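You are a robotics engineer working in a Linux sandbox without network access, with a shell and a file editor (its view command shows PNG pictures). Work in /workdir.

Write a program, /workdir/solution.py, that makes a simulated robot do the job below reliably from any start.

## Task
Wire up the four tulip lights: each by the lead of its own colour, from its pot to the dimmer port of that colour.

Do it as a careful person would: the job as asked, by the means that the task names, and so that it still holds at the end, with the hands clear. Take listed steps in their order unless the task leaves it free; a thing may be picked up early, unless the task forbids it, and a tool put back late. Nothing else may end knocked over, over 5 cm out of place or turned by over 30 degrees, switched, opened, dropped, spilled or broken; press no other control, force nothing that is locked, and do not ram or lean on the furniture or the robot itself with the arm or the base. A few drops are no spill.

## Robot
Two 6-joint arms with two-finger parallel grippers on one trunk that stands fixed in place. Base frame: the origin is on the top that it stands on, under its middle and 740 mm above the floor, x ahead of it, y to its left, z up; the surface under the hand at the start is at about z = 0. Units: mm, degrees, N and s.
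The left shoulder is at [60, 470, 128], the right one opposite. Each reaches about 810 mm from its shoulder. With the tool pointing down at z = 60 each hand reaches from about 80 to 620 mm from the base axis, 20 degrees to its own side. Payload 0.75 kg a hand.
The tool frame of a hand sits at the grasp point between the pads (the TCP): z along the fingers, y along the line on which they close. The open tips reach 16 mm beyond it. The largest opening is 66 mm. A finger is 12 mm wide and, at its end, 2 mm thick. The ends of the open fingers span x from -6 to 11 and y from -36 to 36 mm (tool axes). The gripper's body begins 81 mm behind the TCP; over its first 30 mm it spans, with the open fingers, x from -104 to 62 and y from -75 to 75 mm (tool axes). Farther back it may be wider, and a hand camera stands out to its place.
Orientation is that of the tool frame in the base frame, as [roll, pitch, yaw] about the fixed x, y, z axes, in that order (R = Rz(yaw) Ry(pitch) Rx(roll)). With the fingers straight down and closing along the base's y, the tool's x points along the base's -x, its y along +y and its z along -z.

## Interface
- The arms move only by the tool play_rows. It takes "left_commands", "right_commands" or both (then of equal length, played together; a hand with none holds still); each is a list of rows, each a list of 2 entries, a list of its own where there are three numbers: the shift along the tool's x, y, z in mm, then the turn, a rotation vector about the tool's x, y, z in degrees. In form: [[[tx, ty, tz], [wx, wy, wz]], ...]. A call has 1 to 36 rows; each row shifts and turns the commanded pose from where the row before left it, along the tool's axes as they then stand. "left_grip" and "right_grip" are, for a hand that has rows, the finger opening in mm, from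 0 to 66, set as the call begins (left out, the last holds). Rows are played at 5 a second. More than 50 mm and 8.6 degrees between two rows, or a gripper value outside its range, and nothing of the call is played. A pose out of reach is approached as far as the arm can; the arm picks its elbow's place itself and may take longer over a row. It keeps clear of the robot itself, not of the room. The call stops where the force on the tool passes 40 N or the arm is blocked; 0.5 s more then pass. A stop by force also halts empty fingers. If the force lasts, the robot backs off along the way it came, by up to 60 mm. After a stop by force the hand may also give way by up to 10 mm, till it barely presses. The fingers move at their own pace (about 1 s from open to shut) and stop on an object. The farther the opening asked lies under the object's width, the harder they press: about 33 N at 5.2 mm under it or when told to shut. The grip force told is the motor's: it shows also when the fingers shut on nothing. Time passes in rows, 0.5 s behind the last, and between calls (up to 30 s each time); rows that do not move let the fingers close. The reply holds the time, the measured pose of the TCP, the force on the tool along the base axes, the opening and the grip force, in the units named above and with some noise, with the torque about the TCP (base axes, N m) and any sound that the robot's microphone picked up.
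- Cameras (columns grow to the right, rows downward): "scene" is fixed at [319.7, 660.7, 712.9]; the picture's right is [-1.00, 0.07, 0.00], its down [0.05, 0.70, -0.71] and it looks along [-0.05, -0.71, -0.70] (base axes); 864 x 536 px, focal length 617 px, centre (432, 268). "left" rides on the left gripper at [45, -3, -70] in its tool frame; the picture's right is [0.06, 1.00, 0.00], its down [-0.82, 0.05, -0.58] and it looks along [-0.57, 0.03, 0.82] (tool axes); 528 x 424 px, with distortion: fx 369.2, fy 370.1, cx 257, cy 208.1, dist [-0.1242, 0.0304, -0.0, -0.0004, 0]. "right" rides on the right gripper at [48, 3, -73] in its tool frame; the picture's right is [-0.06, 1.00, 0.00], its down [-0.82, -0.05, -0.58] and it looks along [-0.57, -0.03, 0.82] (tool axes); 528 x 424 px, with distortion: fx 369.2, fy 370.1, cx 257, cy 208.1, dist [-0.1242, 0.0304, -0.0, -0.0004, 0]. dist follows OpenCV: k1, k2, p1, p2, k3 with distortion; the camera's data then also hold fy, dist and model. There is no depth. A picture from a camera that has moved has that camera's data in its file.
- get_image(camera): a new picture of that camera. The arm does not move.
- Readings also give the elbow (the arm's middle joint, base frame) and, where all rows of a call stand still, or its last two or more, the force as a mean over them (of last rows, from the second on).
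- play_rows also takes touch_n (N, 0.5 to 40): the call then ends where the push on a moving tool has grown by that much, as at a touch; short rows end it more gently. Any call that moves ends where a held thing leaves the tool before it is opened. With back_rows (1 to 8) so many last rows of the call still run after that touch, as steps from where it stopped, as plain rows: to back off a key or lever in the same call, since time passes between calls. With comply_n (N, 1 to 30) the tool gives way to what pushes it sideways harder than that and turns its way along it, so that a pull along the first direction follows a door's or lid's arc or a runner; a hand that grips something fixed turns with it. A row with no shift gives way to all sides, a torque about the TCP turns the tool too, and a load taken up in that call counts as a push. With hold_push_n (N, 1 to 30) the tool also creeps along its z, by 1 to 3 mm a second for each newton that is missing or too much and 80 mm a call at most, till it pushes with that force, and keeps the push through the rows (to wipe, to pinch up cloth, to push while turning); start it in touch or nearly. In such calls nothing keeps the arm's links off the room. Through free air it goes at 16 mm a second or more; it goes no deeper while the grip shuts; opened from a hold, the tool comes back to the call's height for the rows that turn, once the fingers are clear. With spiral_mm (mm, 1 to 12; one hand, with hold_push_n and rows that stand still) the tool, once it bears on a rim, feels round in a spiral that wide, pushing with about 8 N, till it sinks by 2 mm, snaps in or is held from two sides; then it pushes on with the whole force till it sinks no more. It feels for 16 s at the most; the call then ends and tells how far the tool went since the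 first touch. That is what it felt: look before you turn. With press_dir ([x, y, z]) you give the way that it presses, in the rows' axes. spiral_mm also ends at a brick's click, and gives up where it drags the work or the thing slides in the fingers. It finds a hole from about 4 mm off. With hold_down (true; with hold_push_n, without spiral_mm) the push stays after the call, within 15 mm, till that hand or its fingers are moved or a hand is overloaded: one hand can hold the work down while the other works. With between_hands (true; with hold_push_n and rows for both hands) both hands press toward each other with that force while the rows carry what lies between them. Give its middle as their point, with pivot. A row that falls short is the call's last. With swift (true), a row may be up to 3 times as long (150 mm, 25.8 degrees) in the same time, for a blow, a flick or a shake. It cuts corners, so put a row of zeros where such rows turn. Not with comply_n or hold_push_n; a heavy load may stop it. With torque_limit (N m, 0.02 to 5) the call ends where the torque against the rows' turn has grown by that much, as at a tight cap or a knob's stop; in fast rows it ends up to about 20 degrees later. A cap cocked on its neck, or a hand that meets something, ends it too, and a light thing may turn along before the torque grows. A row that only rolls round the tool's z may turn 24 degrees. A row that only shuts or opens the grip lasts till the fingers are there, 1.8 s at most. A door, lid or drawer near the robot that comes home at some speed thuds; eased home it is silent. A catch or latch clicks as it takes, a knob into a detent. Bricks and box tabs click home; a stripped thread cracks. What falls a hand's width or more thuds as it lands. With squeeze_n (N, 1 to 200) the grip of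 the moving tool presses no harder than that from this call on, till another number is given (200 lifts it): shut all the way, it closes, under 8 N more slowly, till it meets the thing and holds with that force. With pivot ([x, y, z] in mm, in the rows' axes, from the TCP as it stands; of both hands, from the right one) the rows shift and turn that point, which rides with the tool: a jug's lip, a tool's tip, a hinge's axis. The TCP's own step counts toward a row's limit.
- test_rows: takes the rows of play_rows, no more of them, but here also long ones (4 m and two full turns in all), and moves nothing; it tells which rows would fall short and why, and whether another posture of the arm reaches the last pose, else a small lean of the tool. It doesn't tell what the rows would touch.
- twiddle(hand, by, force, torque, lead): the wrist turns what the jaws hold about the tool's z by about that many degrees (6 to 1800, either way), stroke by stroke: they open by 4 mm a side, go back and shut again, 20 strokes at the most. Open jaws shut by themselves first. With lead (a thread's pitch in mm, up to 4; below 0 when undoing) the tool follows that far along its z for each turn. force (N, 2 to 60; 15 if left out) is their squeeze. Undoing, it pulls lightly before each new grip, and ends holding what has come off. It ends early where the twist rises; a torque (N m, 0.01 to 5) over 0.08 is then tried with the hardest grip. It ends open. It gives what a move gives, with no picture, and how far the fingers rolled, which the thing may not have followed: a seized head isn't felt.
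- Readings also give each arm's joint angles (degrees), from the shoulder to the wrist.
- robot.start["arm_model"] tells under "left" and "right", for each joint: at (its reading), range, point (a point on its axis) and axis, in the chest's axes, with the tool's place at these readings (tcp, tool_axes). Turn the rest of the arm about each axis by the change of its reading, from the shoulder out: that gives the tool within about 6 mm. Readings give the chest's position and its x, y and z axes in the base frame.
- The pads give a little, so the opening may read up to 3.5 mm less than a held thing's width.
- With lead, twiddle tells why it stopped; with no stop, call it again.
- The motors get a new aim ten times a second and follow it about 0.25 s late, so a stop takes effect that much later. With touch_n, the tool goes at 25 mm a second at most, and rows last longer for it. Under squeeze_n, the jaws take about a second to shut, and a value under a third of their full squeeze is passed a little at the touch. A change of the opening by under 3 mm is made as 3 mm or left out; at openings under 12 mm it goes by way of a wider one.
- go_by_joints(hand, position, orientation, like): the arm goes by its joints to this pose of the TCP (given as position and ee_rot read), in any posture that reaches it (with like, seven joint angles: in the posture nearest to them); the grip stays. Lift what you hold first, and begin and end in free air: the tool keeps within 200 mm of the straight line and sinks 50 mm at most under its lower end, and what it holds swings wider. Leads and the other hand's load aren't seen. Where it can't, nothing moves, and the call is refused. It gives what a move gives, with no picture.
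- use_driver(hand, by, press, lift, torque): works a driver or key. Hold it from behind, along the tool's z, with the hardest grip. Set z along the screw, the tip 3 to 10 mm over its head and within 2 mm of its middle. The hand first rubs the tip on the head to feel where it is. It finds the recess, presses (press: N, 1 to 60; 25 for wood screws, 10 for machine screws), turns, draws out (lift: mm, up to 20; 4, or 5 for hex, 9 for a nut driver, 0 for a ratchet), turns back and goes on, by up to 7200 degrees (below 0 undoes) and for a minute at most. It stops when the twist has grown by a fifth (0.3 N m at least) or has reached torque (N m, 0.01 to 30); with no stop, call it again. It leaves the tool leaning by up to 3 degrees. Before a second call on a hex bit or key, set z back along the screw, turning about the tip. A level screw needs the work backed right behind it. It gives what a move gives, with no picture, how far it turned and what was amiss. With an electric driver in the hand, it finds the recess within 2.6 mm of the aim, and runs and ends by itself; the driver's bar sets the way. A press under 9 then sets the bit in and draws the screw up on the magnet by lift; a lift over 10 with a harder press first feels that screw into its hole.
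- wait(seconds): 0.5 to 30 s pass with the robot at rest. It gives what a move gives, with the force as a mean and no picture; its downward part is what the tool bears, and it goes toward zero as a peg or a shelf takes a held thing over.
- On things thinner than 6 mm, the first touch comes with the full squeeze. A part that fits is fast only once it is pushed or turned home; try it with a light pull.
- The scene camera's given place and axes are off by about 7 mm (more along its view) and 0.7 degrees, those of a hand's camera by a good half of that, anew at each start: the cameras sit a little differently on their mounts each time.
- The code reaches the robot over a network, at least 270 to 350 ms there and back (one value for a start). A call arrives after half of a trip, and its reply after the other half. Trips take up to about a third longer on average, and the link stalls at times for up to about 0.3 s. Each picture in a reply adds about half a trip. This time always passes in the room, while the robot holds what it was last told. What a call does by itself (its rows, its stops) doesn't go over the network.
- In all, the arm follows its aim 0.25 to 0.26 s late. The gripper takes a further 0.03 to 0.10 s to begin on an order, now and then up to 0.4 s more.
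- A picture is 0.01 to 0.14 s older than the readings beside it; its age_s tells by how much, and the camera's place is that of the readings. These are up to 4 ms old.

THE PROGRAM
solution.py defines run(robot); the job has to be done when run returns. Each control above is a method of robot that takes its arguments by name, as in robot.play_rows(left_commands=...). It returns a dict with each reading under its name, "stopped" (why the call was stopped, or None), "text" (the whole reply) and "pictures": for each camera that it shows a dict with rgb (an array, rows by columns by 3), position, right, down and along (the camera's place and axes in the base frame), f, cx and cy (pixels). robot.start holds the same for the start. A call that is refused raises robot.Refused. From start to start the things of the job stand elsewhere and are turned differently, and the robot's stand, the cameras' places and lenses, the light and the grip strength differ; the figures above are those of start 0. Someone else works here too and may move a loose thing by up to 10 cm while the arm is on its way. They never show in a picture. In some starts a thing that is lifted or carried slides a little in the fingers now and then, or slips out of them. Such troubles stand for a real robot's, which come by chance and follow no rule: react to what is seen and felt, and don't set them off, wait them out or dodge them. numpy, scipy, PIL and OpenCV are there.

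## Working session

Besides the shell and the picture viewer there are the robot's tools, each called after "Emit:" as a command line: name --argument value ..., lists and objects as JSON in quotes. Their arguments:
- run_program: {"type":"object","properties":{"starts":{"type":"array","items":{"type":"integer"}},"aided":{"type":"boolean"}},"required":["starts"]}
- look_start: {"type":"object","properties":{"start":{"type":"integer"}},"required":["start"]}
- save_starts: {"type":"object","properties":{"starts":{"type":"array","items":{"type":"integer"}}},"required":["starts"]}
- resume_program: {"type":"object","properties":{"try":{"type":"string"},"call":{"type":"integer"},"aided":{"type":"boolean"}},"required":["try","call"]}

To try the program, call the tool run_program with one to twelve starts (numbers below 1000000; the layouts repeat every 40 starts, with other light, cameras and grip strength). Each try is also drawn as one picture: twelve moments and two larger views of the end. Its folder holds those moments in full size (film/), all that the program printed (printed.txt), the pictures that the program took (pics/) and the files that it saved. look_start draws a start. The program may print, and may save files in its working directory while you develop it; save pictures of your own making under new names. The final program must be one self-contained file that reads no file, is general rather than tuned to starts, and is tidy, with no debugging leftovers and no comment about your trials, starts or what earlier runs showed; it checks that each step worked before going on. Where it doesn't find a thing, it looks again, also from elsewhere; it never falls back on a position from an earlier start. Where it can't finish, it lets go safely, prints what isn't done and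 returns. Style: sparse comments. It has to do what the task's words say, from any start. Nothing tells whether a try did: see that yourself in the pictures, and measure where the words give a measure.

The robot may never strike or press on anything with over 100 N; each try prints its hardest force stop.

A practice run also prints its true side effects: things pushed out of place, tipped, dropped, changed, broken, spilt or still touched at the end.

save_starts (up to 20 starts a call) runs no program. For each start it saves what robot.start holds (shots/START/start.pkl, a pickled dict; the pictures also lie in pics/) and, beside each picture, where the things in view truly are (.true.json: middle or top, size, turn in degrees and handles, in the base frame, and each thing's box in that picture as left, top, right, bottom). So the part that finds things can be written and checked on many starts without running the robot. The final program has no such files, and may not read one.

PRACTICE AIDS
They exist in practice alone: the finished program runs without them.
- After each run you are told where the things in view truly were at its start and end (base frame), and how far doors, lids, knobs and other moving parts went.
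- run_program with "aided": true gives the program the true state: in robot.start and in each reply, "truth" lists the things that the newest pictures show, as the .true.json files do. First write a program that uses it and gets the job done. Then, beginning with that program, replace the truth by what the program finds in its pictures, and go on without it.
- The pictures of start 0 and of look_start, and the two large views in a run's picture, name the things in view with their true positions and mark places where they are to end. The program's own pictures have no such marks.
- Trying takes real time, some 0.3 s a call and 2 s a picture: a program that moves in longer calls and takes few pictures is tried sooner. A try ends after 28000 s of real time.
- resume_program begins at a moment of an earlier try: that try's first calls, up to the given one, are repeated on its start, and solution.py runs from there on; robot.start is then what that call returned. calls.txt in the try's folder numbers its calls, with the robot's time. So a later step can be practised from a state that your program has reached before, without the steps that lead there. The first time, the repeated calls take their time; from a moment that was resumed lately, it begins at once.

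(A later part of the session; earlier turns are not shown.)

View /workdir/tmp/m0.jpg

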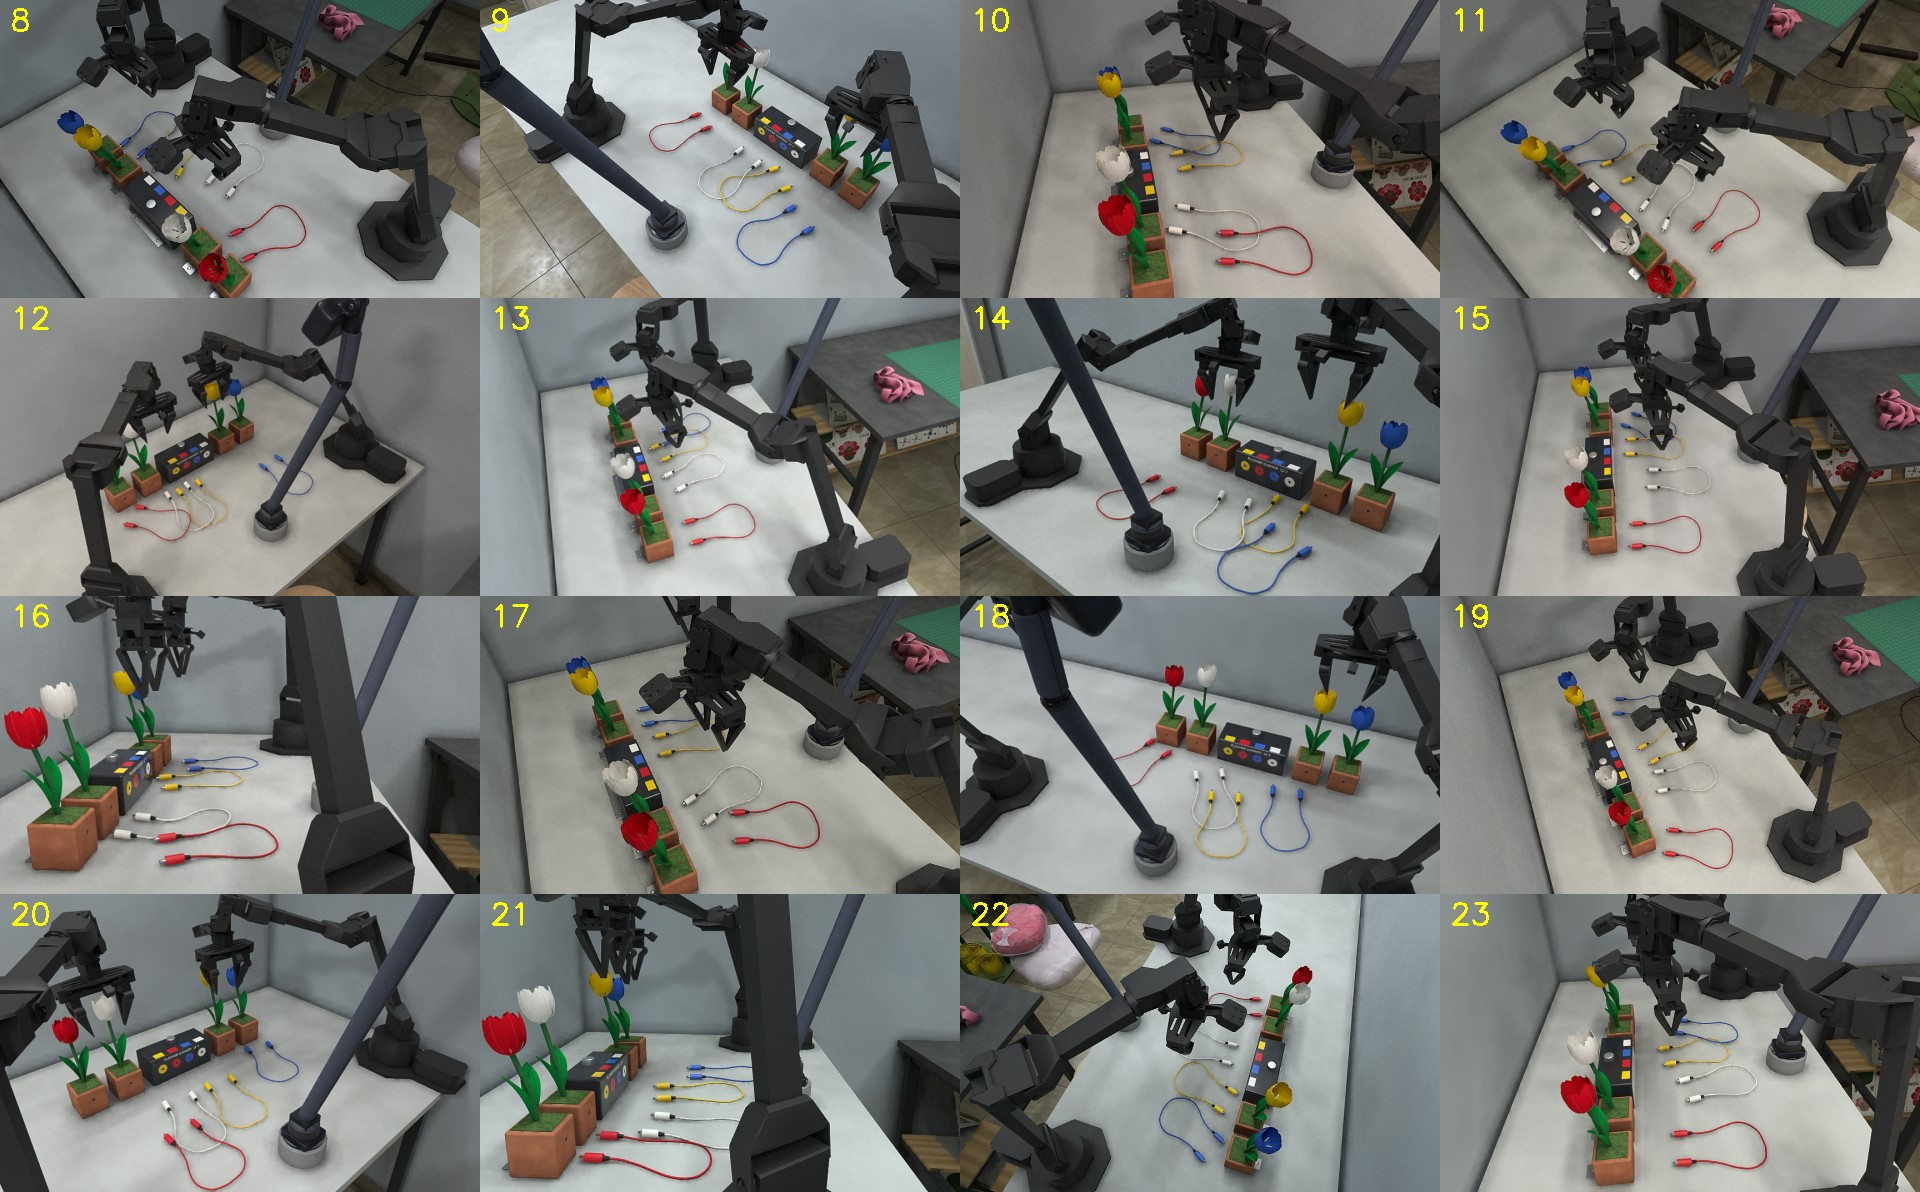

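View /workdir/tmp/m1.jpg

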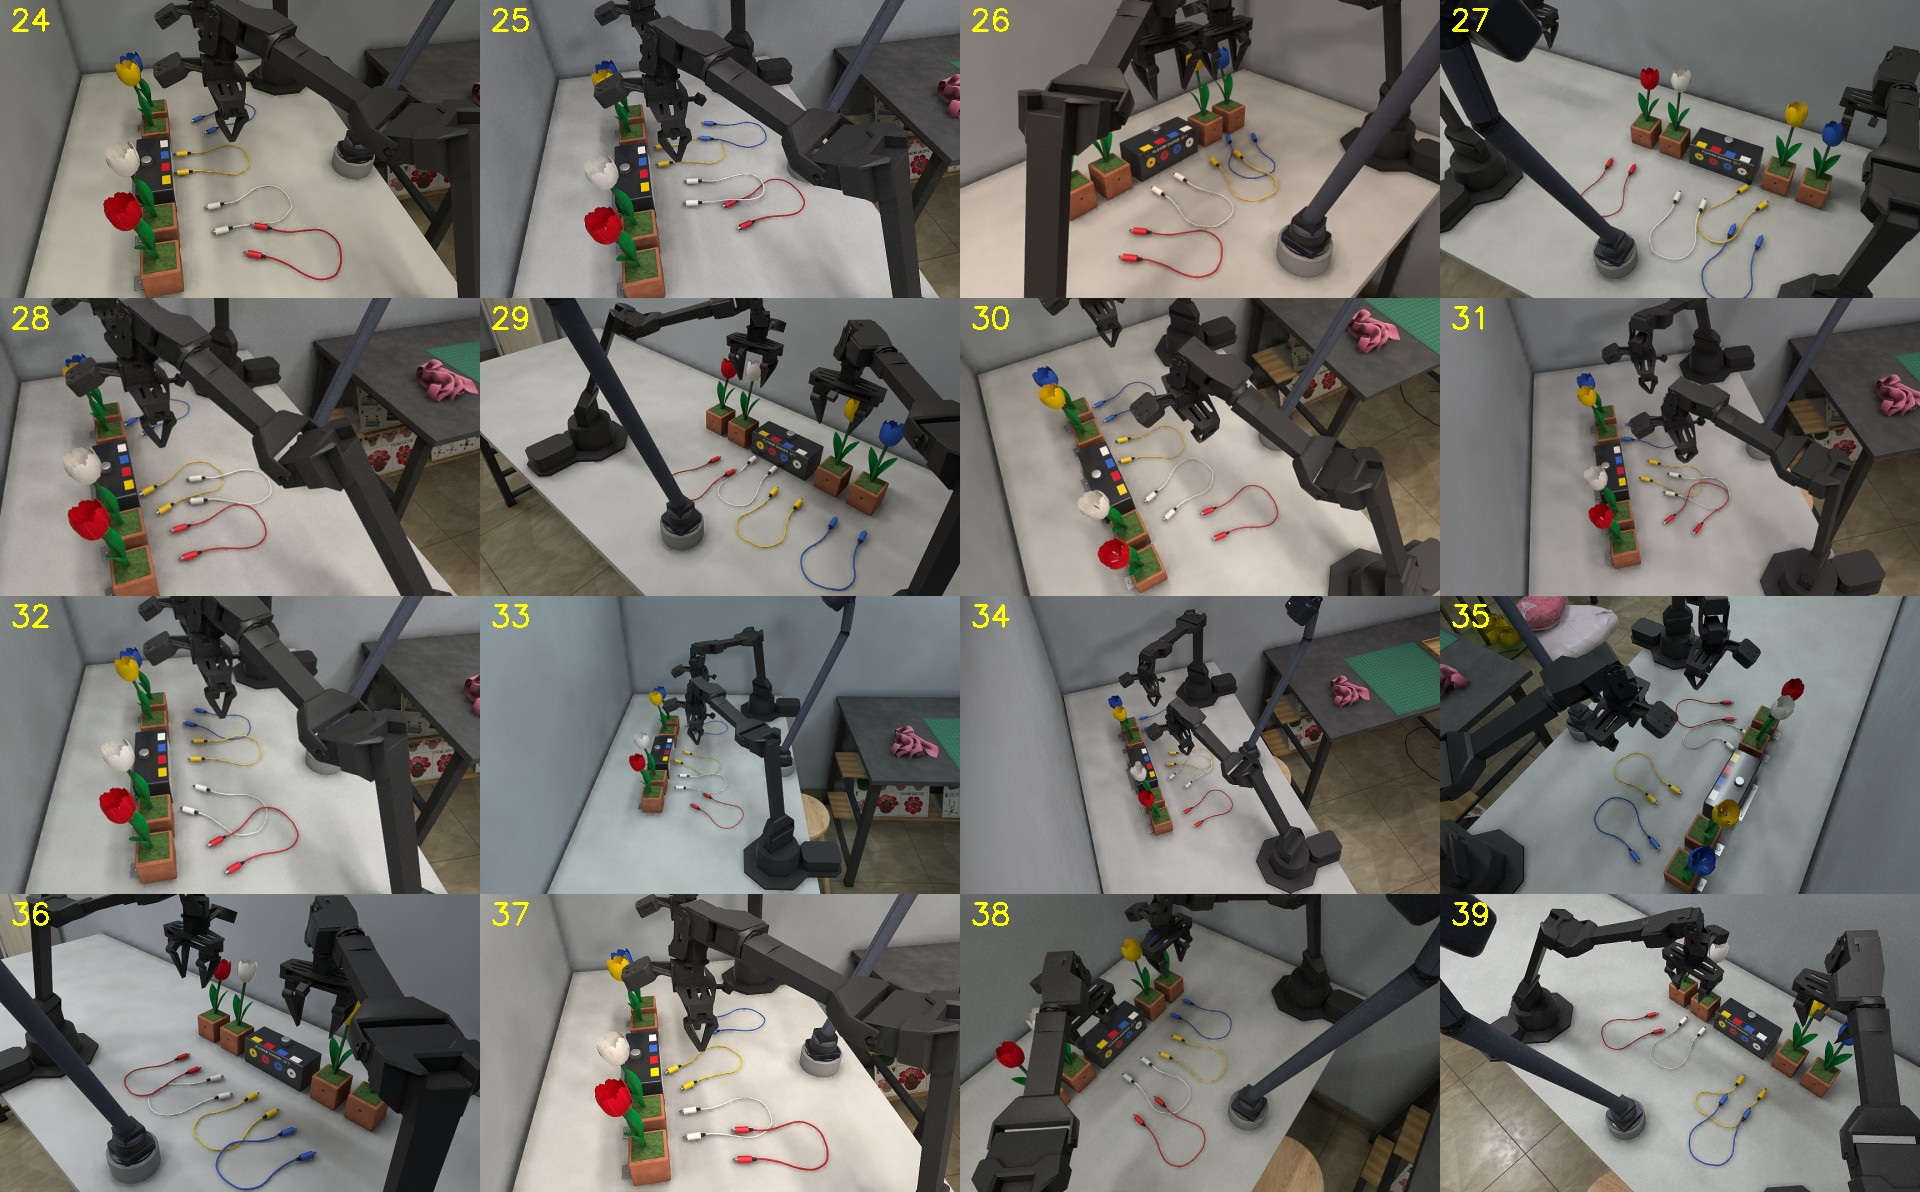

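```bash
cd /workdir; python3 - <<'E'
import pickle, numpy as np
d=pickle.load(open('shots/0/start.pkl','rb'))
p=d['pictures']['scene']
def bp(u,v,z):
    r=p['along']+p['right']*(u-p['cx'])/p['f']+p['down']*(v-p['cy'])/p['f']
    return p['position']+r*(z-p['position'][2])/r[2]
print(bp(299,481,0),bp(241,486,0),bp(311,338,0),bp(319,245,0))
E
cat > solution.py <<'E'
import numpy as np, os, sys, time, pickle
from scipy.spatial.transform import Rotation as Rot
np.set_printoptions(precision=1, suppress=True, linewidth=200)
R0 = np.diag([-1., 1, -1])
def ori(yaw, tilt):
    return Rot.from_euler('ZY', [yaw, -tilt], degrees=True).as_matrix() @ R0
def pose(r, h):
    return np.array(r[h+'_position']), Rot.from_euler('xyz', r[h+'_ee_rot'], degrees=True).as_matrix()
def rows(p0, A, p1, B, step=30, ang=6):
    w = Rot.from_matrix(A.T @ B).as_rotvec(degrees=True)
    n = max(1, int(np.ceil(max(np.linalg.norm(p1-p0)/step, np.linalg.norm(w)/ang))))
    out = []
    for i in range(n):
        Ri = A @ Rot.from_rotvec(w*i/n, degrees=True).as_matrix()
        out.append([(Ri.T @ (p1-p0)/n).tolist(), (w/n).tolist()])
    return out
def run(robot):
    print(os.getcwd(), os.listdir('.'), sys.version, [m for m in dir(robot) if not m.startswith('_')])
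    r = robot.start
    cmd = {h: pose(r, h) for h in ('left', 'right')}
    log = []
    def go(h, p, R, **kw):
        nonlocal r
        p = np.array(p, float)
        t = time.time()
        r = robot.play_rows(**{h+'_commands': rows(*cmd[h], p, R)}, **kw)
        cmd[h] = (p, R)
        q, Q = pose(r, h)
        print(h, r['time_s'], 'cmd', p, 'err', q-p, Rot.from_matrix(Q@R.T).as_rotvec(degrees=True), r[h+'_ft_force'], r[h+'_joint angles'], r['stopped'], list(r['pictures']), round(time.time()-t,1))
        log.append(r)
    def pic(c):
        t = time.time()
        x = robot.get_image(camera=c)
        log.append(x)
        return x
    go('right', [250, -300, 250], ori(0, 0))
    print(r['text'])
    go('left', [250, 40, 200], ori(0, 0))
    print(pic('left')['text'])
    go('left', [330, 40, 120], ori(0, 35)); pic('left')
    go('left', [330, 40, 120], ori(0, 35))
    go('left', [380, 40, 70], ori(0, 35)); pic('left')
    go('left', [420, 40, 50], ori(0, 35)); pic('left'); pic('scene')
    for i in range(5):
        go('left', [420, 41+i, 50], ori(0, 35))
    for i in range(6):
        go('left', [420, 44-i, 50], ori(0, 35))
    for i in range(6):
        go('left', [420, 39, 51+i], ori(0, 35))
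    go('left', [400, 190, 70], ori(0, 35)); pic('left')
    go('left', [430, 190, 55], ori(0, 35)); pic('left'); pic('scene')
    go('left', [400, 187, 60], ori(0, 35), left_grip=14); pic('left')
    go('left', [400, 187, 60], ori(0, 35), left_grip=0); pic('left')
    pickle.dump(log, open('log.pkl', 'wb'))
E
```

```text
[455.19677054 300.14420314   0.        ] [524.63723026 301.38783498   0.        ] [455.00829614  78.09402289   0.        ] [ 454.50421371 -124.02187388    0.        ]
```

Emit:
run_program --starts '[0]' --aided true

```text
start 0: the program ran to its end; ended at 39 s after 37 calls; force stops 0; side effects: none; picture: runs/004_start0/film.png
truly, at the start (base frame, mm): red lead middle [308.0, 292.0, 3.0]; red plug middle [422.0, 304.0, 7.0], turned -102.0 degrees; red plug middle [406.0, 234.0, 7.0], turned -102.0 degrees; white lead middle [316.0, 156.0, 3.0]; white plug middle [426.0, 187.0, 7.0], turned -92.0 degrees; white plug middle [424.0, 116.0, 7.0], turned -92.0 degrees; yellow lead middle [245.0, -19.0, 3.0]; yellow plug middle [359.0, -28.0, 7.0], turned -112.0 degrees; yellow plug middle [331.0, -94.0, 7.0], turned -112.0 degrees; blue lead middle [184.0, -159.0, 3.0]; blue plug middle [298.0, -153.0, 7.0], turned -105.0 degrees; blue plug middle [279.0, -222.0, 7.0], turned -105.0 degrees
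truly, at the end (base frame, mm): red lead middle [308.0, 292.0, 3.0]; red plug middle [422.0, 304.0, 7.0], turned -102.0 degrees; red plug middle [406.0, 234.0, 7.0], turned -102.0 degrees; white lead middle [316.0, 156.0, 3.0]; white plug middle [426.0, 187.0, 7.0], turned -92.0 degrees; white plug middle [424.0, 116.0, 7.0], turned -92.0 degrees; yellow lead middle [245.0, -19.0, 3.0]; yellow plug middle [359.0, -28.0, 7.0], turned -112.0 degrees; yellow plug middle [331.0, -94.0, 7.0], turned -112.0 degrees; blue lead middle [184.0, -159.0, 3.0]; blue plug middle [298.0, -153.0, 7.0], turned -105.0 degrees; blue plug middle [279.0, -222.0, 7.0], turned -105.0 degrees
[-0.6 -1.6  1.8] [-0.2 -0.2  0.2] [1.2, -3.5, 3.1] [60.3, 34.8, 0.0, 79.9, -38.7, 53.1, 81.0] None [] 0.6
left 17.8 cmd [420.  45.  50.] err [-1.  -1.8  0.3] [-0.1 -0.1  0.1] [2.9, -8.5, 1.5] [60.2, 34.8, 0.0, 80.2, -38.7, 52.9, 81.0] None [] 0.6
left 18.9 cmd [420.  44.  50.] err [-0.6 -0.1  0.1] [ 0.  -0.1  0.2] [2.9, -5.9, 2.0] [60.2, 34.8, 0.0, 80.2, -38.7, 52.9, 81.0] None [] 0.9
left 20.0 cmd [420.  43.  50.] err [-0.5  1.   0. ] [-0.  -0.   0.2] [-1.8, 1.6, 1.0] [60.2, 34.8, 0.0, 80.2, -38.7, 52.9, 81.0] None [] 0.7
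left 21.1 cmd [420.  42.  50.] err [-0.5  2.   0. ] [ 0.  -0.1  0.2] [-5.3, 7.7, 0.3] [60.1, 34.8, 0.0, 80.2, -38.7, 52.9, 81.0] None [] 0.7
left 22.1 cmd [420.  41.  50.] err [-0.4  2.8  0.2] [ 0.  -0.1  0.2] [-8.2, 15.7, -0.1] [60.1, 34.8, 0.0, 80.2, -38.7, 52.9, 80.9] None [] 0.7
left 23.1 cmd [420.  40.  50.] err [0.3 2.7 1.9] [-0.2 -0.2  0.2] [-8.4, 15.8, -0.6] [60.2, 34.8, 0.0, 79.9, -38.7, 53.0, 80.9] None [] 0.7
left 24.2 cmd [420.  39.  50.] err [0.3 2.9 2.6] [-0.2 -0.2  0.3] [-8.8, 15.8, 1.2] [60.2, 34.9, 0.0, 79.6, -38.7, 53.2, 80.9] None [] 0.8
left 25.2 cmd [420.  39.  51.] err [0.2 2.8 1.7] [-0.2 -0.2  0.2] [-8.0, 14.9, -0.1] [60.2, 34.9, 0.0, 79.5, -38.6, 53.2, 80.7] None [] 0.7
left 26.2 cmd [420.  39.  52.] err [0.1 2.8 0.7] [-0.1 -0.1  0.2] [-8.0, 15.7, -0.6] [60.2, 34.9, 0.0, 79.5, -38.5, 53.3, 80.6] None [] 0.6
left 27.3 cmd [420.  39.  53.] err [0.5 1.9 1.4] [-0.1 -0.2  0.2] [-8.0, 15.3, 0.1] [60.2, 34.9, 0.0, 79.1, -38.4, 53.6, 80.5] None [] 0.7
left 28.4 cmd [420.  39.  54.] err [0.5 1.7 0.5] [-0.1 -0.2  0.2] [-4.4, 7.5, 0.7] [60.2, 34.9, 0.0, 79.1, -38.4, 53.6, 80.4] None [] 0.7
left 29.4 cmd [420.  39.  55.] err [ 0.4  1.6 -0.5] [-0.1 -0.1  0.1] [-5.3, 10.0, -0.6] [60.2, 34.9, 0.0, 79.1, -38.3, 53.6, 80.3] None [] 0.8
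left 30.4 cmd [420.  39.  56.] err [ 0.3  1.8 -1.5] [ 0.1 -0.1  0.2] [-5.2, 9.8, -1.2] [60.2, 35.0, 0.0, 79.0, -38.2, 53.7, 80.2] None [] 0.6
left 32.5 cmd [400. 190.  70.] err [-0.6 -2.7 -7.1] [0.6 0.6 0.2] [8.1, -12.2, -2.9] [51.5, 12.7, 0.0, 114.2, -44.6, 39.7, 83.3] None [] 1.3
left 34.2 cmd [430. 190.  55.] err [-4.   1.5  2.4] [-0.2  0.1  0.3] [-10.0, 9.3, 2.6] [47.9, 15.2, 0.0, 111.9, -45.0, 36.8, 81.3] None [] 0.8
left 36.4 cmd [400. 187.  60.] err [ 1.6 -1.  -7. ] [0.6 0.6 0.1] [9.2, -10.1, -4.8] [51.3, 14.2, 0.0, 114.2, -45.9, 38.4, 84.8] None [] 0.9
left 38.2 cmd [400. 187.  60.] err [ 0.3 -0.1 -7.1] [0.5 0.6 0.3] [9.1, -10.9, -3.9] [51.4, 14.0, 0.0, 114.6, -46.0, 38.5, 85.2] None [] 1.0
```

```bash
cd /workdir; ls -R runs/004_start0 | head -70; head -60 runs/004_start0/printed.txt; head -8 runs/004_start0/calls.txt
```

```text
runs/004_start0:
calls.txt
film
film.png
log.pkl
pics
printed.txt
solution.py

runs/004_start0/film:
00_0s.png
01_7s.png
02_12s.png
03_12s.png
04_13s.png
05_18s.png
06_23s.png
07_28s.png
08_34s.png
09_34s.png
10_35s.png
11_39s.png

runs/004_start0/pics:
000_left.json
000_left.png
000_right.json
000_right.png
000_scene.json
000_scene.png
003_left.json
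003_left.png
006_left.json
006_left.png
009_left.json
009_left.png
011_left.json
011_left.png
013_scene.json
013_scene.png
035_left.json
035_left.png
038_left.json
038_left.png
039_scene.json
039_scene.png
041_left.json
041_left.png
043_left.json
043_left.png
/workdir/runs/004_start0 ['.link', 'solution.py', 'printed.txt', 'pics'] 3.13.15 (main, Aug  5 2026, 12:25:43) [GCC 15.3.0] ['Refused', 'start']
right 2.5 cmd [ 250. -300.  250.] err [ 1.4  2.  -0.9] [ 0.3 -0.  -0. ] [7.5, 8.1, 4.9] [41.8, -19.2, 0.0, 105.8, 0.3, 93.3, 41.7] None [] 1.5
time_s: 2.5
left_position: [321.3, 150.4, 250.3]
left_ee_rot: [179.4, -0.5, 179.9]
left_ft_force: [3.7, -4.5, 3.0]
left_torque: [0.21, 0.21, 0.01]
left_finger_gap: 66.0
left_grasp_force: 0.0
left_joint angles: [50.7, 11.5, 0.0, 70.9, 0.0, 98.4, 50.6]
left_elbow: [135.1, 378.9, 409.9]
right_position: [251.4, -298.0, 249.1]
right_ee_rot: [179.7, 0.0, 180.0]
right_ft_force: [7.5, 8.1, 4.9]
right_torque: [0.13, -0.32, -0.05]
right_finger_gap: 66.0
right_grasp_force: 0.0
right_joint angles: [41.8, -19.2, 0.0, 105.8, 0.3, 93.3, 41.7]
right_elbow: [28.1, -497.8, 431.1]
right joints allow a turn about the tool's z of: [130.0, -210.0]
chest position: [-0.0, -0.2, 127.8]
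chest axes: [[1.0, 0.0, 0.0], [0.0, 1.0, 0.0], [0.0, 0.0, 1.0]]
left 4.4 cmd [250.  40. 200.] err [-0.7  4.5  1.4] [0.2 0.  0.2] [-7.7, 17.1, -7.0] [66.0, 21.8, 0.0, 65.0, 0.0, 93.4, 66.2] None [] 1.1
taken
left 6.9 cmd [330.  40. 120.] err [1.2 0.3 8.9] [-0.7 -0.1  0.5] [2.2, -3.7, 5.9] [69.9, 22.5, 0.0, 84.9, -36.7, 64.0, 84.6] None [] 1.4
left 8.5 cmd [330.  40. 120.] err [1.9 0.  8.7] [-0.7 -0.4  0.3] [0.9, -2.4, 4.5] [70.0, 22.6, 0.0, 85.0, -37.1, 63.9, 84.7] None [] 0.7
left 9.9 cmd [380.  40.  70.] err [-2.7  2.5  2.7] [ 0.  -0.   0.4] [-7.8, 13.9, 0.0] [64.7, 29.6, 0.0, 84.5, -38.7, 56.2, 84.4] None [] 0.9
left 11.6 cmd [420.  40.  50.] err [-3.8  2.6  1.7] [ 0.1 -0.1  0.3] [-9.3, 14.0, 1.3] [60.6, 34.6, 0.0, 80.3, -38.7, 53.4, 81.2] None [] 0.8
left 13.7 cmd [420.  41.  50.] err [-2.6  0.8  2. ] [ 0.  -0.1  0.2] [-7.5, 12.2, 2.0] [60.5, 34.7, 0.0, 80.0, -38.7, 53.3, 81.1] None [] 0.7
left 14.8 cmd [420.  42.  50.] err [-2.   0.1  2.2] [-0.1 -0.2  0.2] [-2.9, 4.0, 2.4] [60.4, 34.7, 0.0, 79.9, -38.7, 53.2, 81.1] None [] 0.7
left 15.8 cmd [420.  43.  50.] err [-1.  -0.5  1.9] [-0.1 -0.2  0.2] [-1.4, 0.6, 1.8] [60.3, 34.7, 0.0, 79.9, -38.7, 53.2, 81.0] None [] 0.6
left 16.8 cmd [420.  44.  50.] err [-0.6 -1.6  1.8] [-0.2 -0.2  0.2] [1.2, -3.5, 3.1] [60.3, 34.8, 0.0, 79.9, -38.7, 53.1, 81.0] None [] 0.6
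left 17.8 cmd [420.  45.  50.] err [-1.  -1.8  0.3] [-0.1 -0.1  0.1] [2.9, -8.5, 1.5] [60.2, 34.8, 0.0, 80.2, -38.7, 52.9, 81.0] None [] 0.6
left 18.9 cmd [420.  44.  50.] err [-0.6 -0.1  0.1] [ 0.  -0.1  0.2] [2.9, -5.9, 2.0] [60.2, 34.8, 0.0, 80.2, -38.7, 52.9, 81.0] None [] 0.9
left 20.0 cmd [420.  43.  50.] err [-0.5  1.   0. ] [-0.  -0.   0.2] [-1.8, 1.6, 1.0] [60.2, 34.8, 0.0, 80.2, -38.7, 52.9, 81.0] None [] 0.7
left 21.1 cmd [420.  42.  50.] err [-0.5  2.   0. ] [ 0.  -0.1  0.2] [-5.3, 7.7, 0.3] [60.1, 34.8, 0.0, 80.2, -38.7, 52.9, 81.0] None [] 0.7
left 22.1 cmd [420.  41.  50.] err [-0.4  2.8  0.2] [ 0.  -0.1  0.2] [-8.2, 15.7, -0.1] [60.1, 34.8, 0.0, 80.2, -38.7, 52.9, 80.9] None [] 0.7
left 23.1 cmd [420.  40.  50.] err [0.3 2.7 1.9] [-0.2 -0.2  0.2] [-8.4, 15.8, -0.6] [60.2, 34.8, 0.0, 79.9, -38.7, 53.0, 80.9] None [] 0.7
left 24.2 cmd [420.  39.  50.] err [0.3 2.9 2.6] [-0.2 -0.2  0.3] [-8.8, 15.8, 1.2] [60.2, 34.9, 0.0, 79.6, -38.7, 53.2, 80.9] None [] 0.8
left 25.2 cmd [420.  39.  51.] err [0.2 2.8 1.7] [-0.2 -0.2  0.2] [-8.0, 14.9, -0.1] [60.2, 34.9, 0.0, 79.5, -38.6, 53.2, 80.7] None [] 0.7
left 26.2 cmd [420.  39.  52.] err [0.1 2.8 0.7] [-0.1 -0.1  0.2] [-8.0, 15.7, -0.6] [60.2, 34.9, 0.0, 79.5, -38.5, 53.3, 80.6] None [] 0.6
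left 27.3 cmd [420.  39.  53.] err [0.5 1.9 1.4] [-0.1 -0.2  0.2] [-8.0, 15.3, 0.1] [60.2, 34.9, 0.0, 79.1, -38.4, 53.6, 80.5] None [] 0.7
left 28.4 cmd [420.  39.  54.] err [0.5 1.7 0.5] [-0.1 -0.2  0.2] [-4.4, 7.5, 0.7] [60.2, 34.9, 0.0, 79.1, -38.4, 53.6, 80.4] None [] 0.7
left 29.4 cmd [420.  39.  55.] err [ 0.4  1.6 -0.5] [-0.1 -0.1  0.1] [-5.3, 10.0, -0.6] [60.2, 34.9, 0.0, 79.1, -38.3, 53.6, 80.3] None [] 0.8
left 30.4 cmd [420.  39.  56.] err [ 0.3  1.8 -1.5] [ 0.1 -0.1  0.2] [-5.2, 9.8, -1.2] [60.2, 35.0, 0.0, 79.0, -38.2, 53.7, 80.2] None [] 0.6
left 32.5 cmd [400. 190.  70.] err [-0.6 -2.7 -7.1] [0.6 0.6 0.2] [8.1, -12.2, -2.9] [51.5, 12.7, 0.0, 114.2, -44.6, 39.7, 83.3] None [] 1.3
left 34.2 cmd [430. 190.  55.] err [-4.   1.5  2.4] [-0.2  0.1  0.3] [-10.0, 9.3, 2.6] [47.9, 15.2, 0.0, 111.9, -45.0, 36.8, 81.3] None [] 0.8
left 36.4 cmd [400. 187.  60.] err [ 1.6 -1.  -7. ] [0.6 0.6 0.1] [9.2, -10.1, -4.8] [51.3, 14.2, 0.0, 114.2, -45.9, 38.4, 84.8] None [] 0.9
left 38.2 cmd [400. 187.  60.] err [ 0.3 -0.1 -7.1] [0.5 0.6 0.3] [9.1, -10.9, -3.9] [51.4, 14.0, 0.0, 114.6, -46.0, 38.5, 85.2] None [] 1.0
1 2.5 s play_rows
2 4.4 s play_rows
3 4.8 s get_image
4 6.9 s play_rows
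5 7.3 s get_image
6 8.5 s play_rows
7 9.9 s play_rows
8 10.3 s get_image
```

```bash
cd /workdir; cat > tile.py <<'E'
import sys, cv2, numpy as np
def tile(files, out, cols=3, scale=1.0):
    ims=[]
    for f in files:
        im=cv2.imread(f) if isinstance(f,str) else f
        im=cv2.resize(im,(int(528*scale),int(424*scale)),interpolation=cv2.INTER_CUBIC if scale>1 else cv2.INTER_AREA)
        if isinstance(f,str): cv2.putText(im,f.split('/')[-1][:-4],(4,14),0,0.5,(0,255,255),1)
        ims.append(im)
    while len(ims)%cols: ims.append(np.zeros_like(ims[0]))
    cv2.imwrite(out,np.vstack([np.hstack(ims[i:i+cols]) for i in range(0,len(ims),cols)]))
if __name__=='__main__':
    tile(sys.argv[3:],'/workdir/tmp/t.png',int(sys.argv[1]),float(sys.argv[2]))
E
P=runs/004_start0/pics; python3 tile.py 3 1.0 $P/0{03,06,09,11,35,38,41,43}_left.png $P/039_scene.png
```

```text
(no output)
```

View /workdir/tmp/t.png

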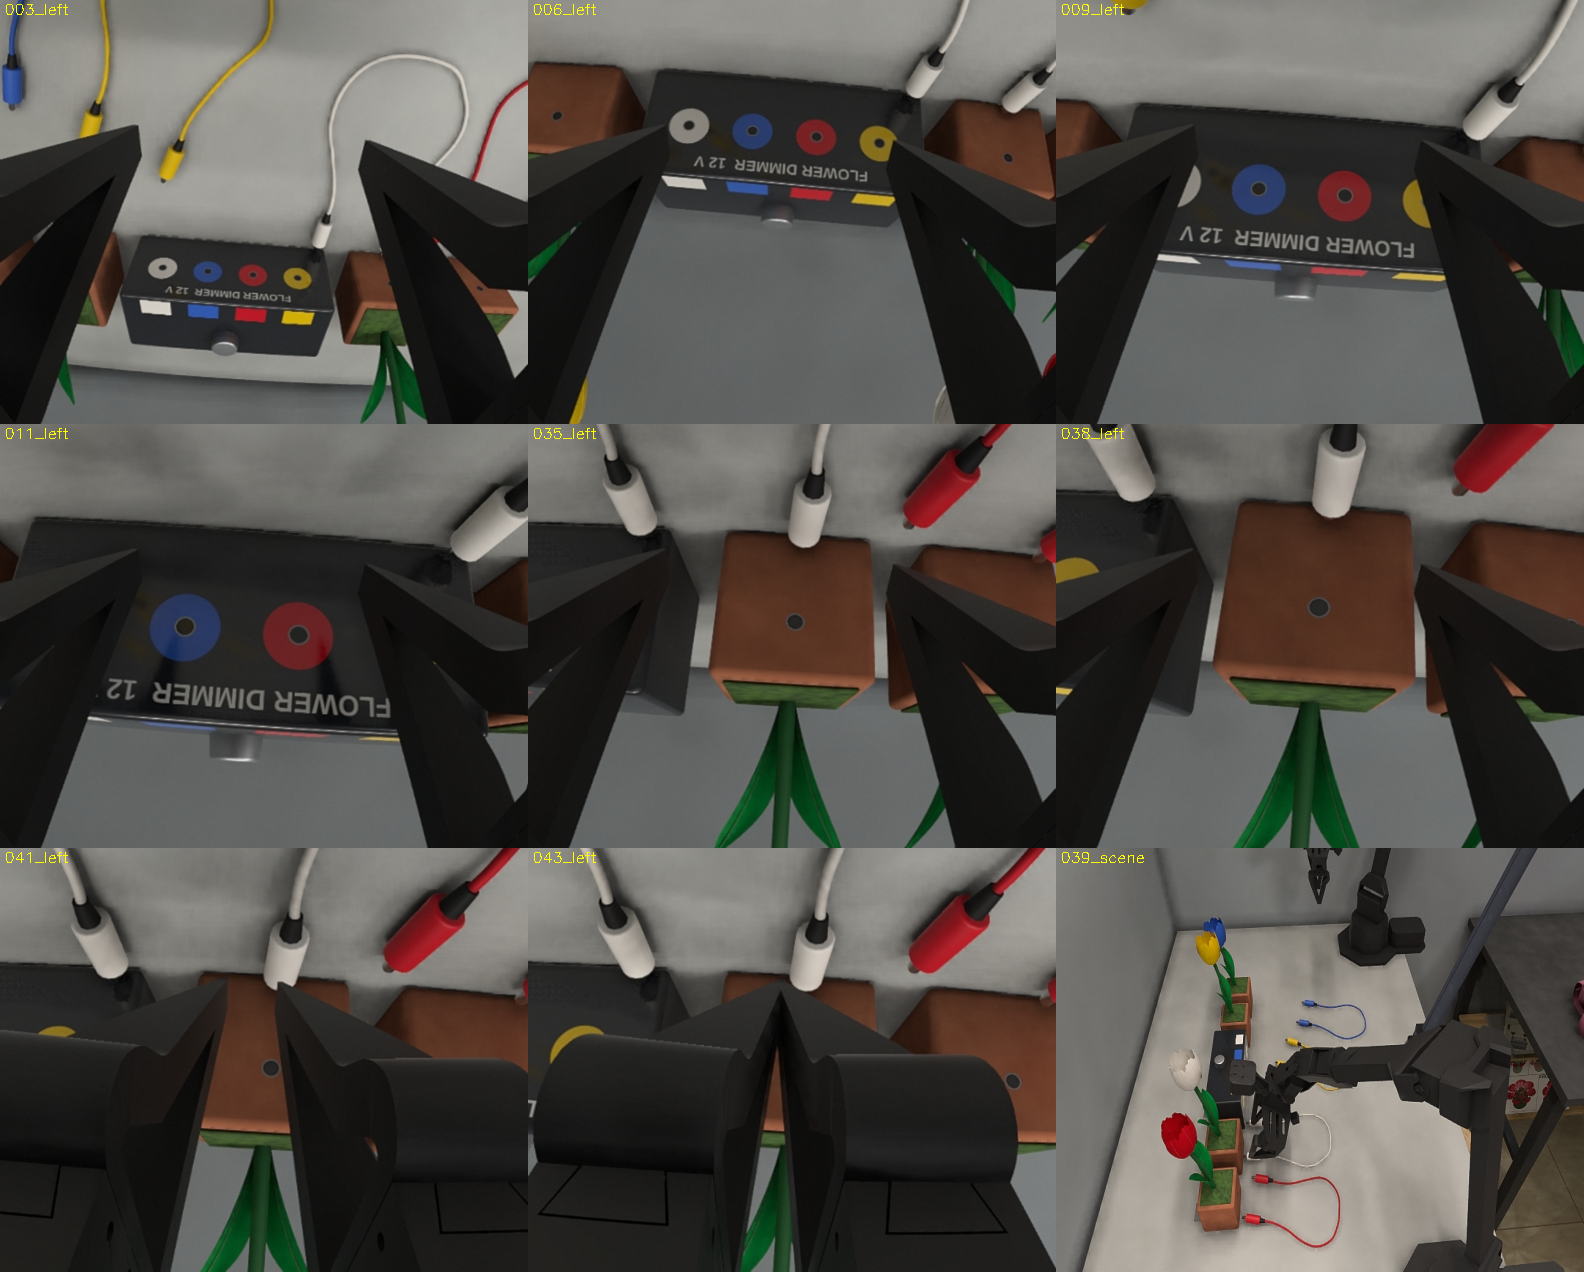

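View /workdir/runs/004_start0/pics/039_scene.png

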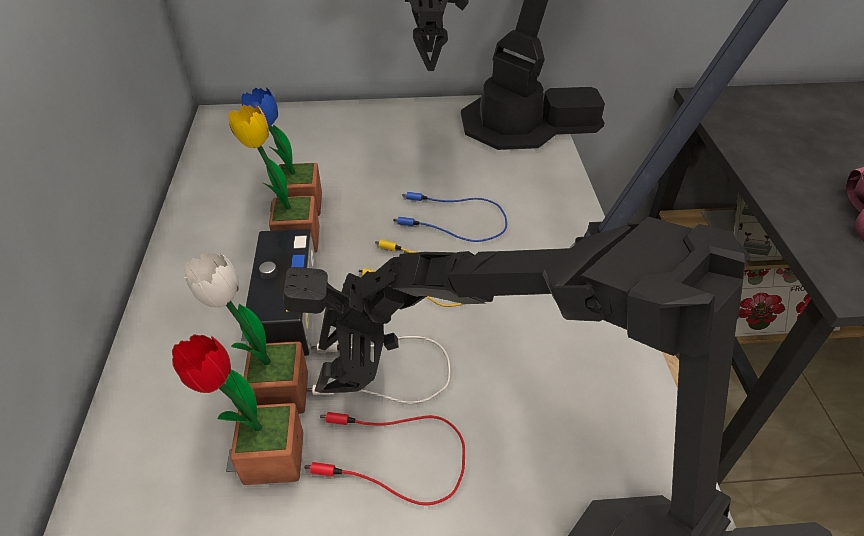

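```bash
cd /workdir; python3 tile.py 6 0.6 $(for s in 1 2 3 5 7 8 11 12 13 14 16 19 20 22 26 27 29 31 33 35 36 37 38 39; do if (( s % 2 )); then echo shots/$s/pics/000_left.png; else echo shots/$s/pics/000_right.png; fi; done); python3 - <<'E'
import pickle, numpy as np
from scipy.spatial.transform import Rotation as Rot
np.set_printoptions(precision=3,suppress=True,linewidth=200)
for s in range(0,40,5):
    d=pickle.load(open(f'/workdir/shots/{s}/start.pkl','rb'))
    for h in ('left','right'):
        p=d['pictures'][h]
        R=Rot.from_euler('xyz',d[h+'_ee_rot'],degrees=True).as_matrix()
        print(s,h,R.T@(p['position']-d[h+'_position']),R.T@p['right'],R.T@p['along'],p['f'],p['fy'],p['cx'],p['cy'],p['dist'])
E
```

```text
0 left [ 45.601  -2.653 -69.336] [0.059 0.998 0.001] [-0.574  0.033  0.818] 369.2 370.1 257.0 208.1 [-0.124  0.03  -0.    -0.     0.   ]
0 right [ 47.732   2.619 -72.918] [-0.061  0.998  0.002] [-0.574 -0.036  0.818] 369.2 370.1 257.0 208.1 [-0.124  0.03  -0.    -0.     0.   ]
5 left [ 47.734  -2.941 -72.521] [ 0.058  0.998 -0.001] [-0.574  0.034  0.818] 369.2 370.1 257.0 208.1 [-0.124  0.03  -0.    -0.     0.   ]
5 right [ 47.477   3.    -73.069] [-0.061  0.998  0.   ] [-0.573 -0.035  0.819] 369.2 370.1 257.0 208.1 [-0.124  0.03  -0.    -0.     0.   ]
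10 left [ 47.603  -2.82  -72.803] [ 0.061  0.998 -0.001] [-0.574  0.036  0.818] 369.2 370.1 257.0 208.1 [-0.124  0.03  -0.    -0.     0.   ]
10 right [ 48.105   2.719 -72.998] [-0.06   0.998 -0.001] [-0.573 -0.033  0.819] 369.2 370.1 257.0 208.1 [-0.124  0.03  -0.    -0.     0.   ]
15 left [ 47.714  -2.683 -72.695] [ 0.059  0.998 -0.   ] [-0.574  0.034  0.818] 369.2 370.1 257.0 208.1 [-0.124  0.03  -0.    -0.     0.   ]
15 right [ 48.23    3.194 -72.826] [-0.06   0.998 -0.001] [-0.574 -0.034  0.818] 369.2 370.1 257.0 208.1 [-0.124  0.03  -0.    -0.     0.   ]
20 left [ 46.926  -3.126 -71.511] [0.059 0.998 0.001] [-0.574  0.033  0.818] 369.2 370.1 257.0 208.1 [-0.124  0.03  -0.    -0.     0.   ]
20 right [ 47.831   3.092 -72.929] [-0.06   0.998  0.001] [-0.574 -0.036  0.818] 369.2 370.1 257.0 208.1 [-0.124  0.03  -0.    -0.     0.   ]
25 left [ 47.836  -3.039 -72.721] [ 0.06   0.998 -0.002] [-0.573  0.036  0.819] 369.2 370.1 257.0 208.1 [-0.124  0.03  -0.    -0.     0.   ]
25 right [ 47.331   3.1   -72.807] [-0.061  0.998 -0.001] [-0.573 -0.034  0.819] 369.2 370.1 257.0 208.1 [-0.124  0.03  -0.    -0.     0.   ]
30 left [ 47.713  -2.607 -72.412] [0.059 0.998 0.   ] [-0.574  0.034  0.818] 369.2 370.1 257.0 208.1 [-0.124  0.03  -0.    -0.     0.   ]
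30 right [ 46.292   2.356 -70.883] [-0.061  0.998 -0.001] [-0.574 -0.035  0.818] 369.2 370.1 257.0 208.1 [-0.124  0.03  -0.    -0.     0.   ]
35 left [ 47.508  -3.139 -72.707] [0.061 0.998 0.001] [-0.574  0.034  0.818] 369.2 370.1 257.0 208.1 [-0.124  0.03  -0.    -0.     0.   ]
35 right [ 46.648   3.081 -70.967] [-0.058  0.998  0.001] [-0.574 -0.034  0.818] 369.2 370.1 257.0 208.1 [-0.124  0.03  -0.    -0.     0.   ]
```

View /workdir/tmp/t.png

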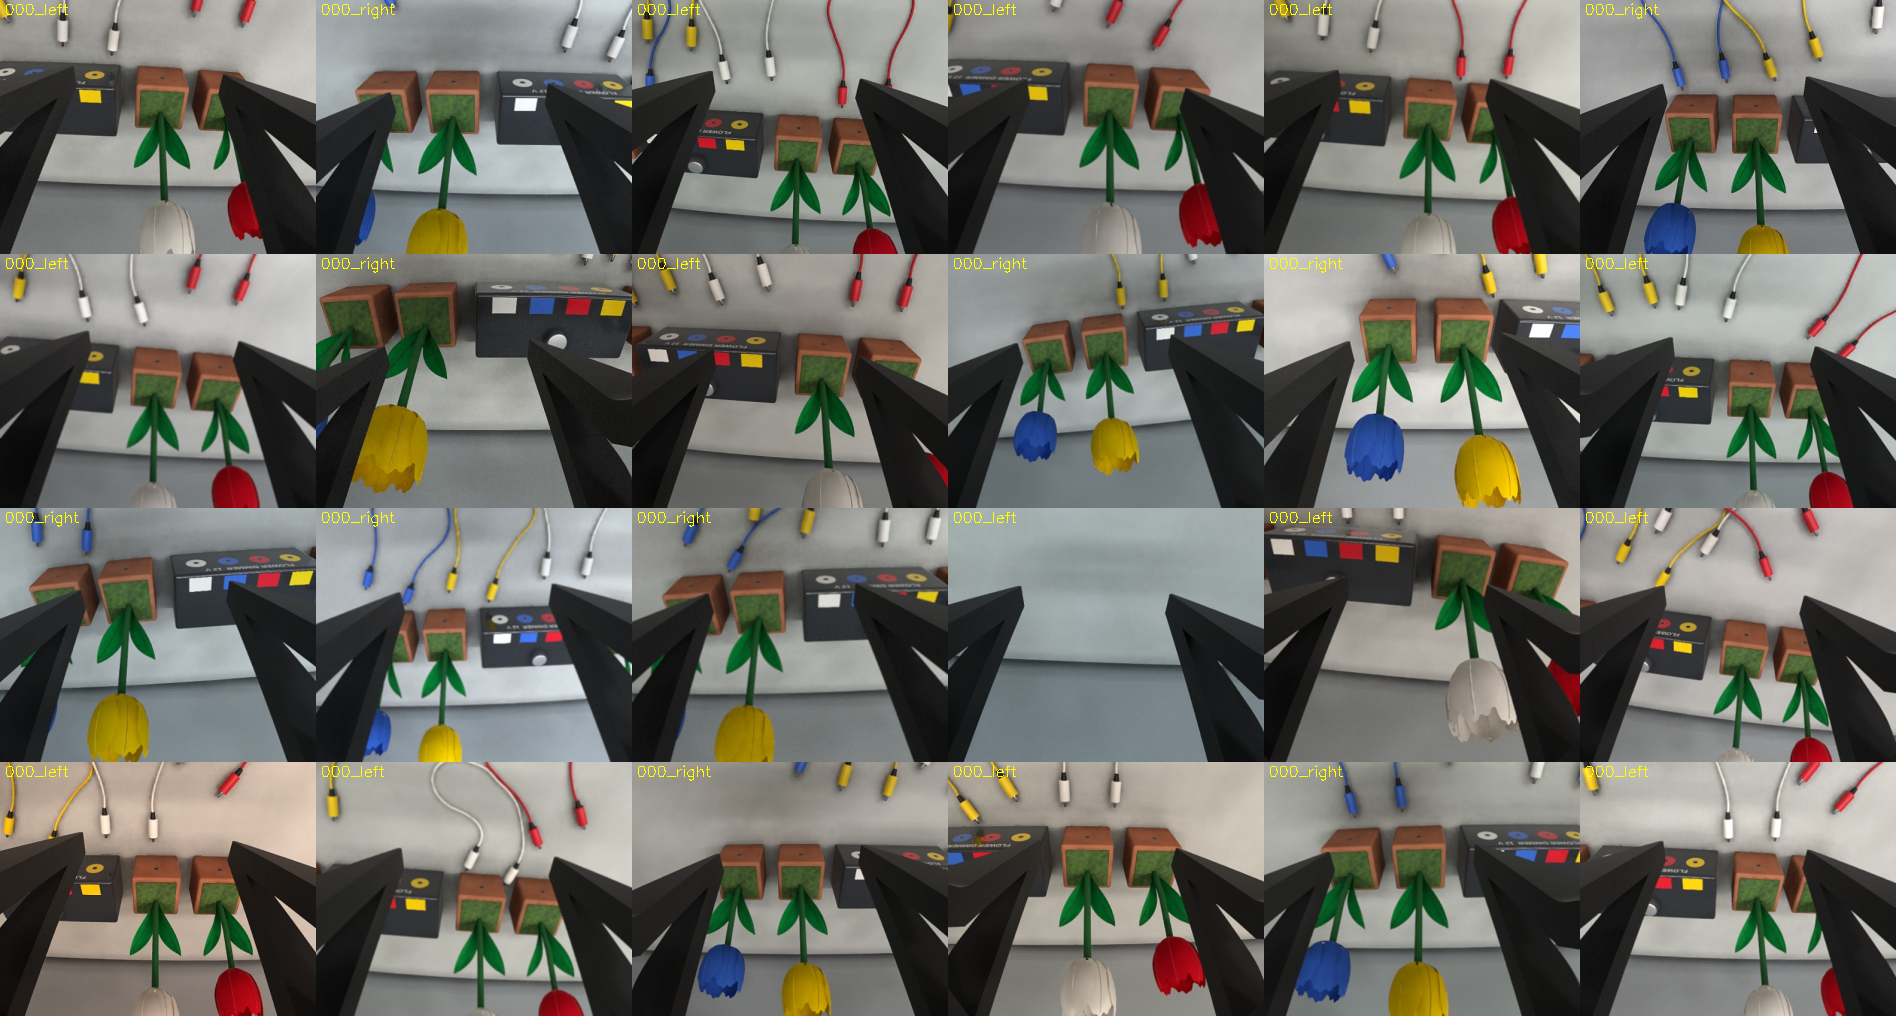

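```bash
cd /workdir; mkdir -p dev; cat > dev/kin.py <<'E'
import numpy as np
from scipy.spatial.transform import Rotation as Rot
np.set_printoptions(precision=2, suppress=True, linewidth=220)
R0 = np.diag([-1., 1, -1])
J6=[0,1,3,4,5,6]
def ori(yaw, tilt, roll=0):
    return Rot.from_euler('ZXY', [yaw, roll, -tilt], degrees=True).as_matrix() @ R0
def pose(r, h):
    return np.array(r[h+'_position']), Rot.from_euler('xyz', r[h+'_ee_rot'], degrees=True).as_matrix()
def rv(w):
    return Rot.from_rotvec(w, degrees=True).as_matrix()
def vr(R):
    return Rot.from_matrix(R).as_rotvec(degrees=True)
def rows(p0, A, p1, B, step=30, ang=6):
    w = vr(A.T @ B)
    n = max(1, int(np.ceil(max(np.linalg.norm(p1-p0)/step, np.linalg.norm(w)/ang))))
    return [[((A @ rv(w*i/n)).T @ (p1-p0)/n).tolist(), (w/n).tolist()] for i in range(n)]
class Kin:
    def __init__(s, start, h):
        m = start['arm_model'][h]
        c = np.array([0,0,128.])
        s.at = np.array(m['at'])[J6]
        s.pt = np.array(m['point'])[J6] + c
        s.ax = np.array(m['axis'])[J6]; s.ax /= np.linalg.norm(s.ax,axis=1)[:,None]
        s.tcp = np.array(m['tcp']) + c
        s.R = Rot.from_matrix(np.array(m['tool_axes']).T).as_matrix()
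    def fk(s, q, jac=False):
        R = np.eye(3); t = np.zeros(3); A=[]; P=[]
        for i in range(6):
            A.append(R@s.ax[i]); P.append(R@s.pt[i]+t)
            Ri = rv(s.ax[i]*(q[i]-s.at[i]))
            t = t + R@(s.pt[i]-Ri@s.pt[i]); R = R@Ri
        p = R@s.tcp+t
        if not jac: return p, R@s.R
        A=np.array(A); P=np.array(P)
        return p, R@s.R, np.vstack([np.cross(A,p-P).T*np.pi/180, A.T]), P
    def ik(s, p, R, q):
        q=np.array(q,float)
        for _ in range(30):
            a,B,J,_=s.fk(q,True)
            e=np.r_[p-a, vr(R@B.T)]
            d=np.linalg.solve(J,e)
            q+=d*min(1,15/np.abs(d).max())
            if np.abs(d).max()<1e-4: break
        return q
E
cat > solution.py <<'E'
import sys, pickle
sys.path.insert(0, '/workdir/dev')
from kin import *
def run(robot):
    r = robot.start
    rng = np.random.default_rng(1)
    cmd = {h: pose(r, h) for h in ('left', 'right')}
    log = []
    def go(h, p, R, step=30, **kw):
        nonlocal r
        p = np.array(p, float)
        r = robot.play_rows(**{h+'_commands': rows(*cmd[h], p, R, step)}, **kw)
        cmd[h] = (p, R)
        log.append(dict(h=h, cmd=(p, R), r={k: v for k, v in r.items() if k != 'truth'}))
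        if r['stopped']: print(r['stopped'])
    def pic(c):
        log[-1].setdefault('pics', {})[c] = robot.get_image(camera=c)['pictures'][c]
    go('right', [250, -400, 280], ori(0, 0))
    go('left', [250, 400, 280], ori(0, 0)); pic('scene')
    for h, sg in (('left', 1), ('right', -1)):
        K = Kin(robot.start, h)
        go(h, [250, sg*100, 200], ori(0, 10)); pic(h)
        for i in range(22):
            y = sg*rng.uniform(-60, 240)
            x = rng.uniform(220, 350); z = rng.uniform(50, 170) if x < 300 else rng.uniform(50, 110)
            yaw = -np.degrees(np.arctan2(y*0.4, 450-x))*rng.uniform(0, 1) + rng.uniform(-10, 10)
            go(h, [x, y, z], ori(yaw, rng.uniform(20, 35))); pic(h)
        for y in (0, 200):
            go(h, [340, sg*y, 70], ori(0, 30)); pic(h)
            q = K.ik(*cmd[h], np.array(r[h+'_joint angles'])[J6])
            for j in range(6):
                for a in ((1.5, -1.5, 0) if j < 3 else (4, -4, 0)):
                    d = np.zeros(6); d[j] = a
                    go(h, *K.fk(q+d), step=8)
                    if y == 0: pic(h)
        go(h, [250, sg*400, 280], ori(0, 0))
    pickle.dump((robot.start, log), open('log.pkl', 'wb'))
E
```

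```text
(no output)
```

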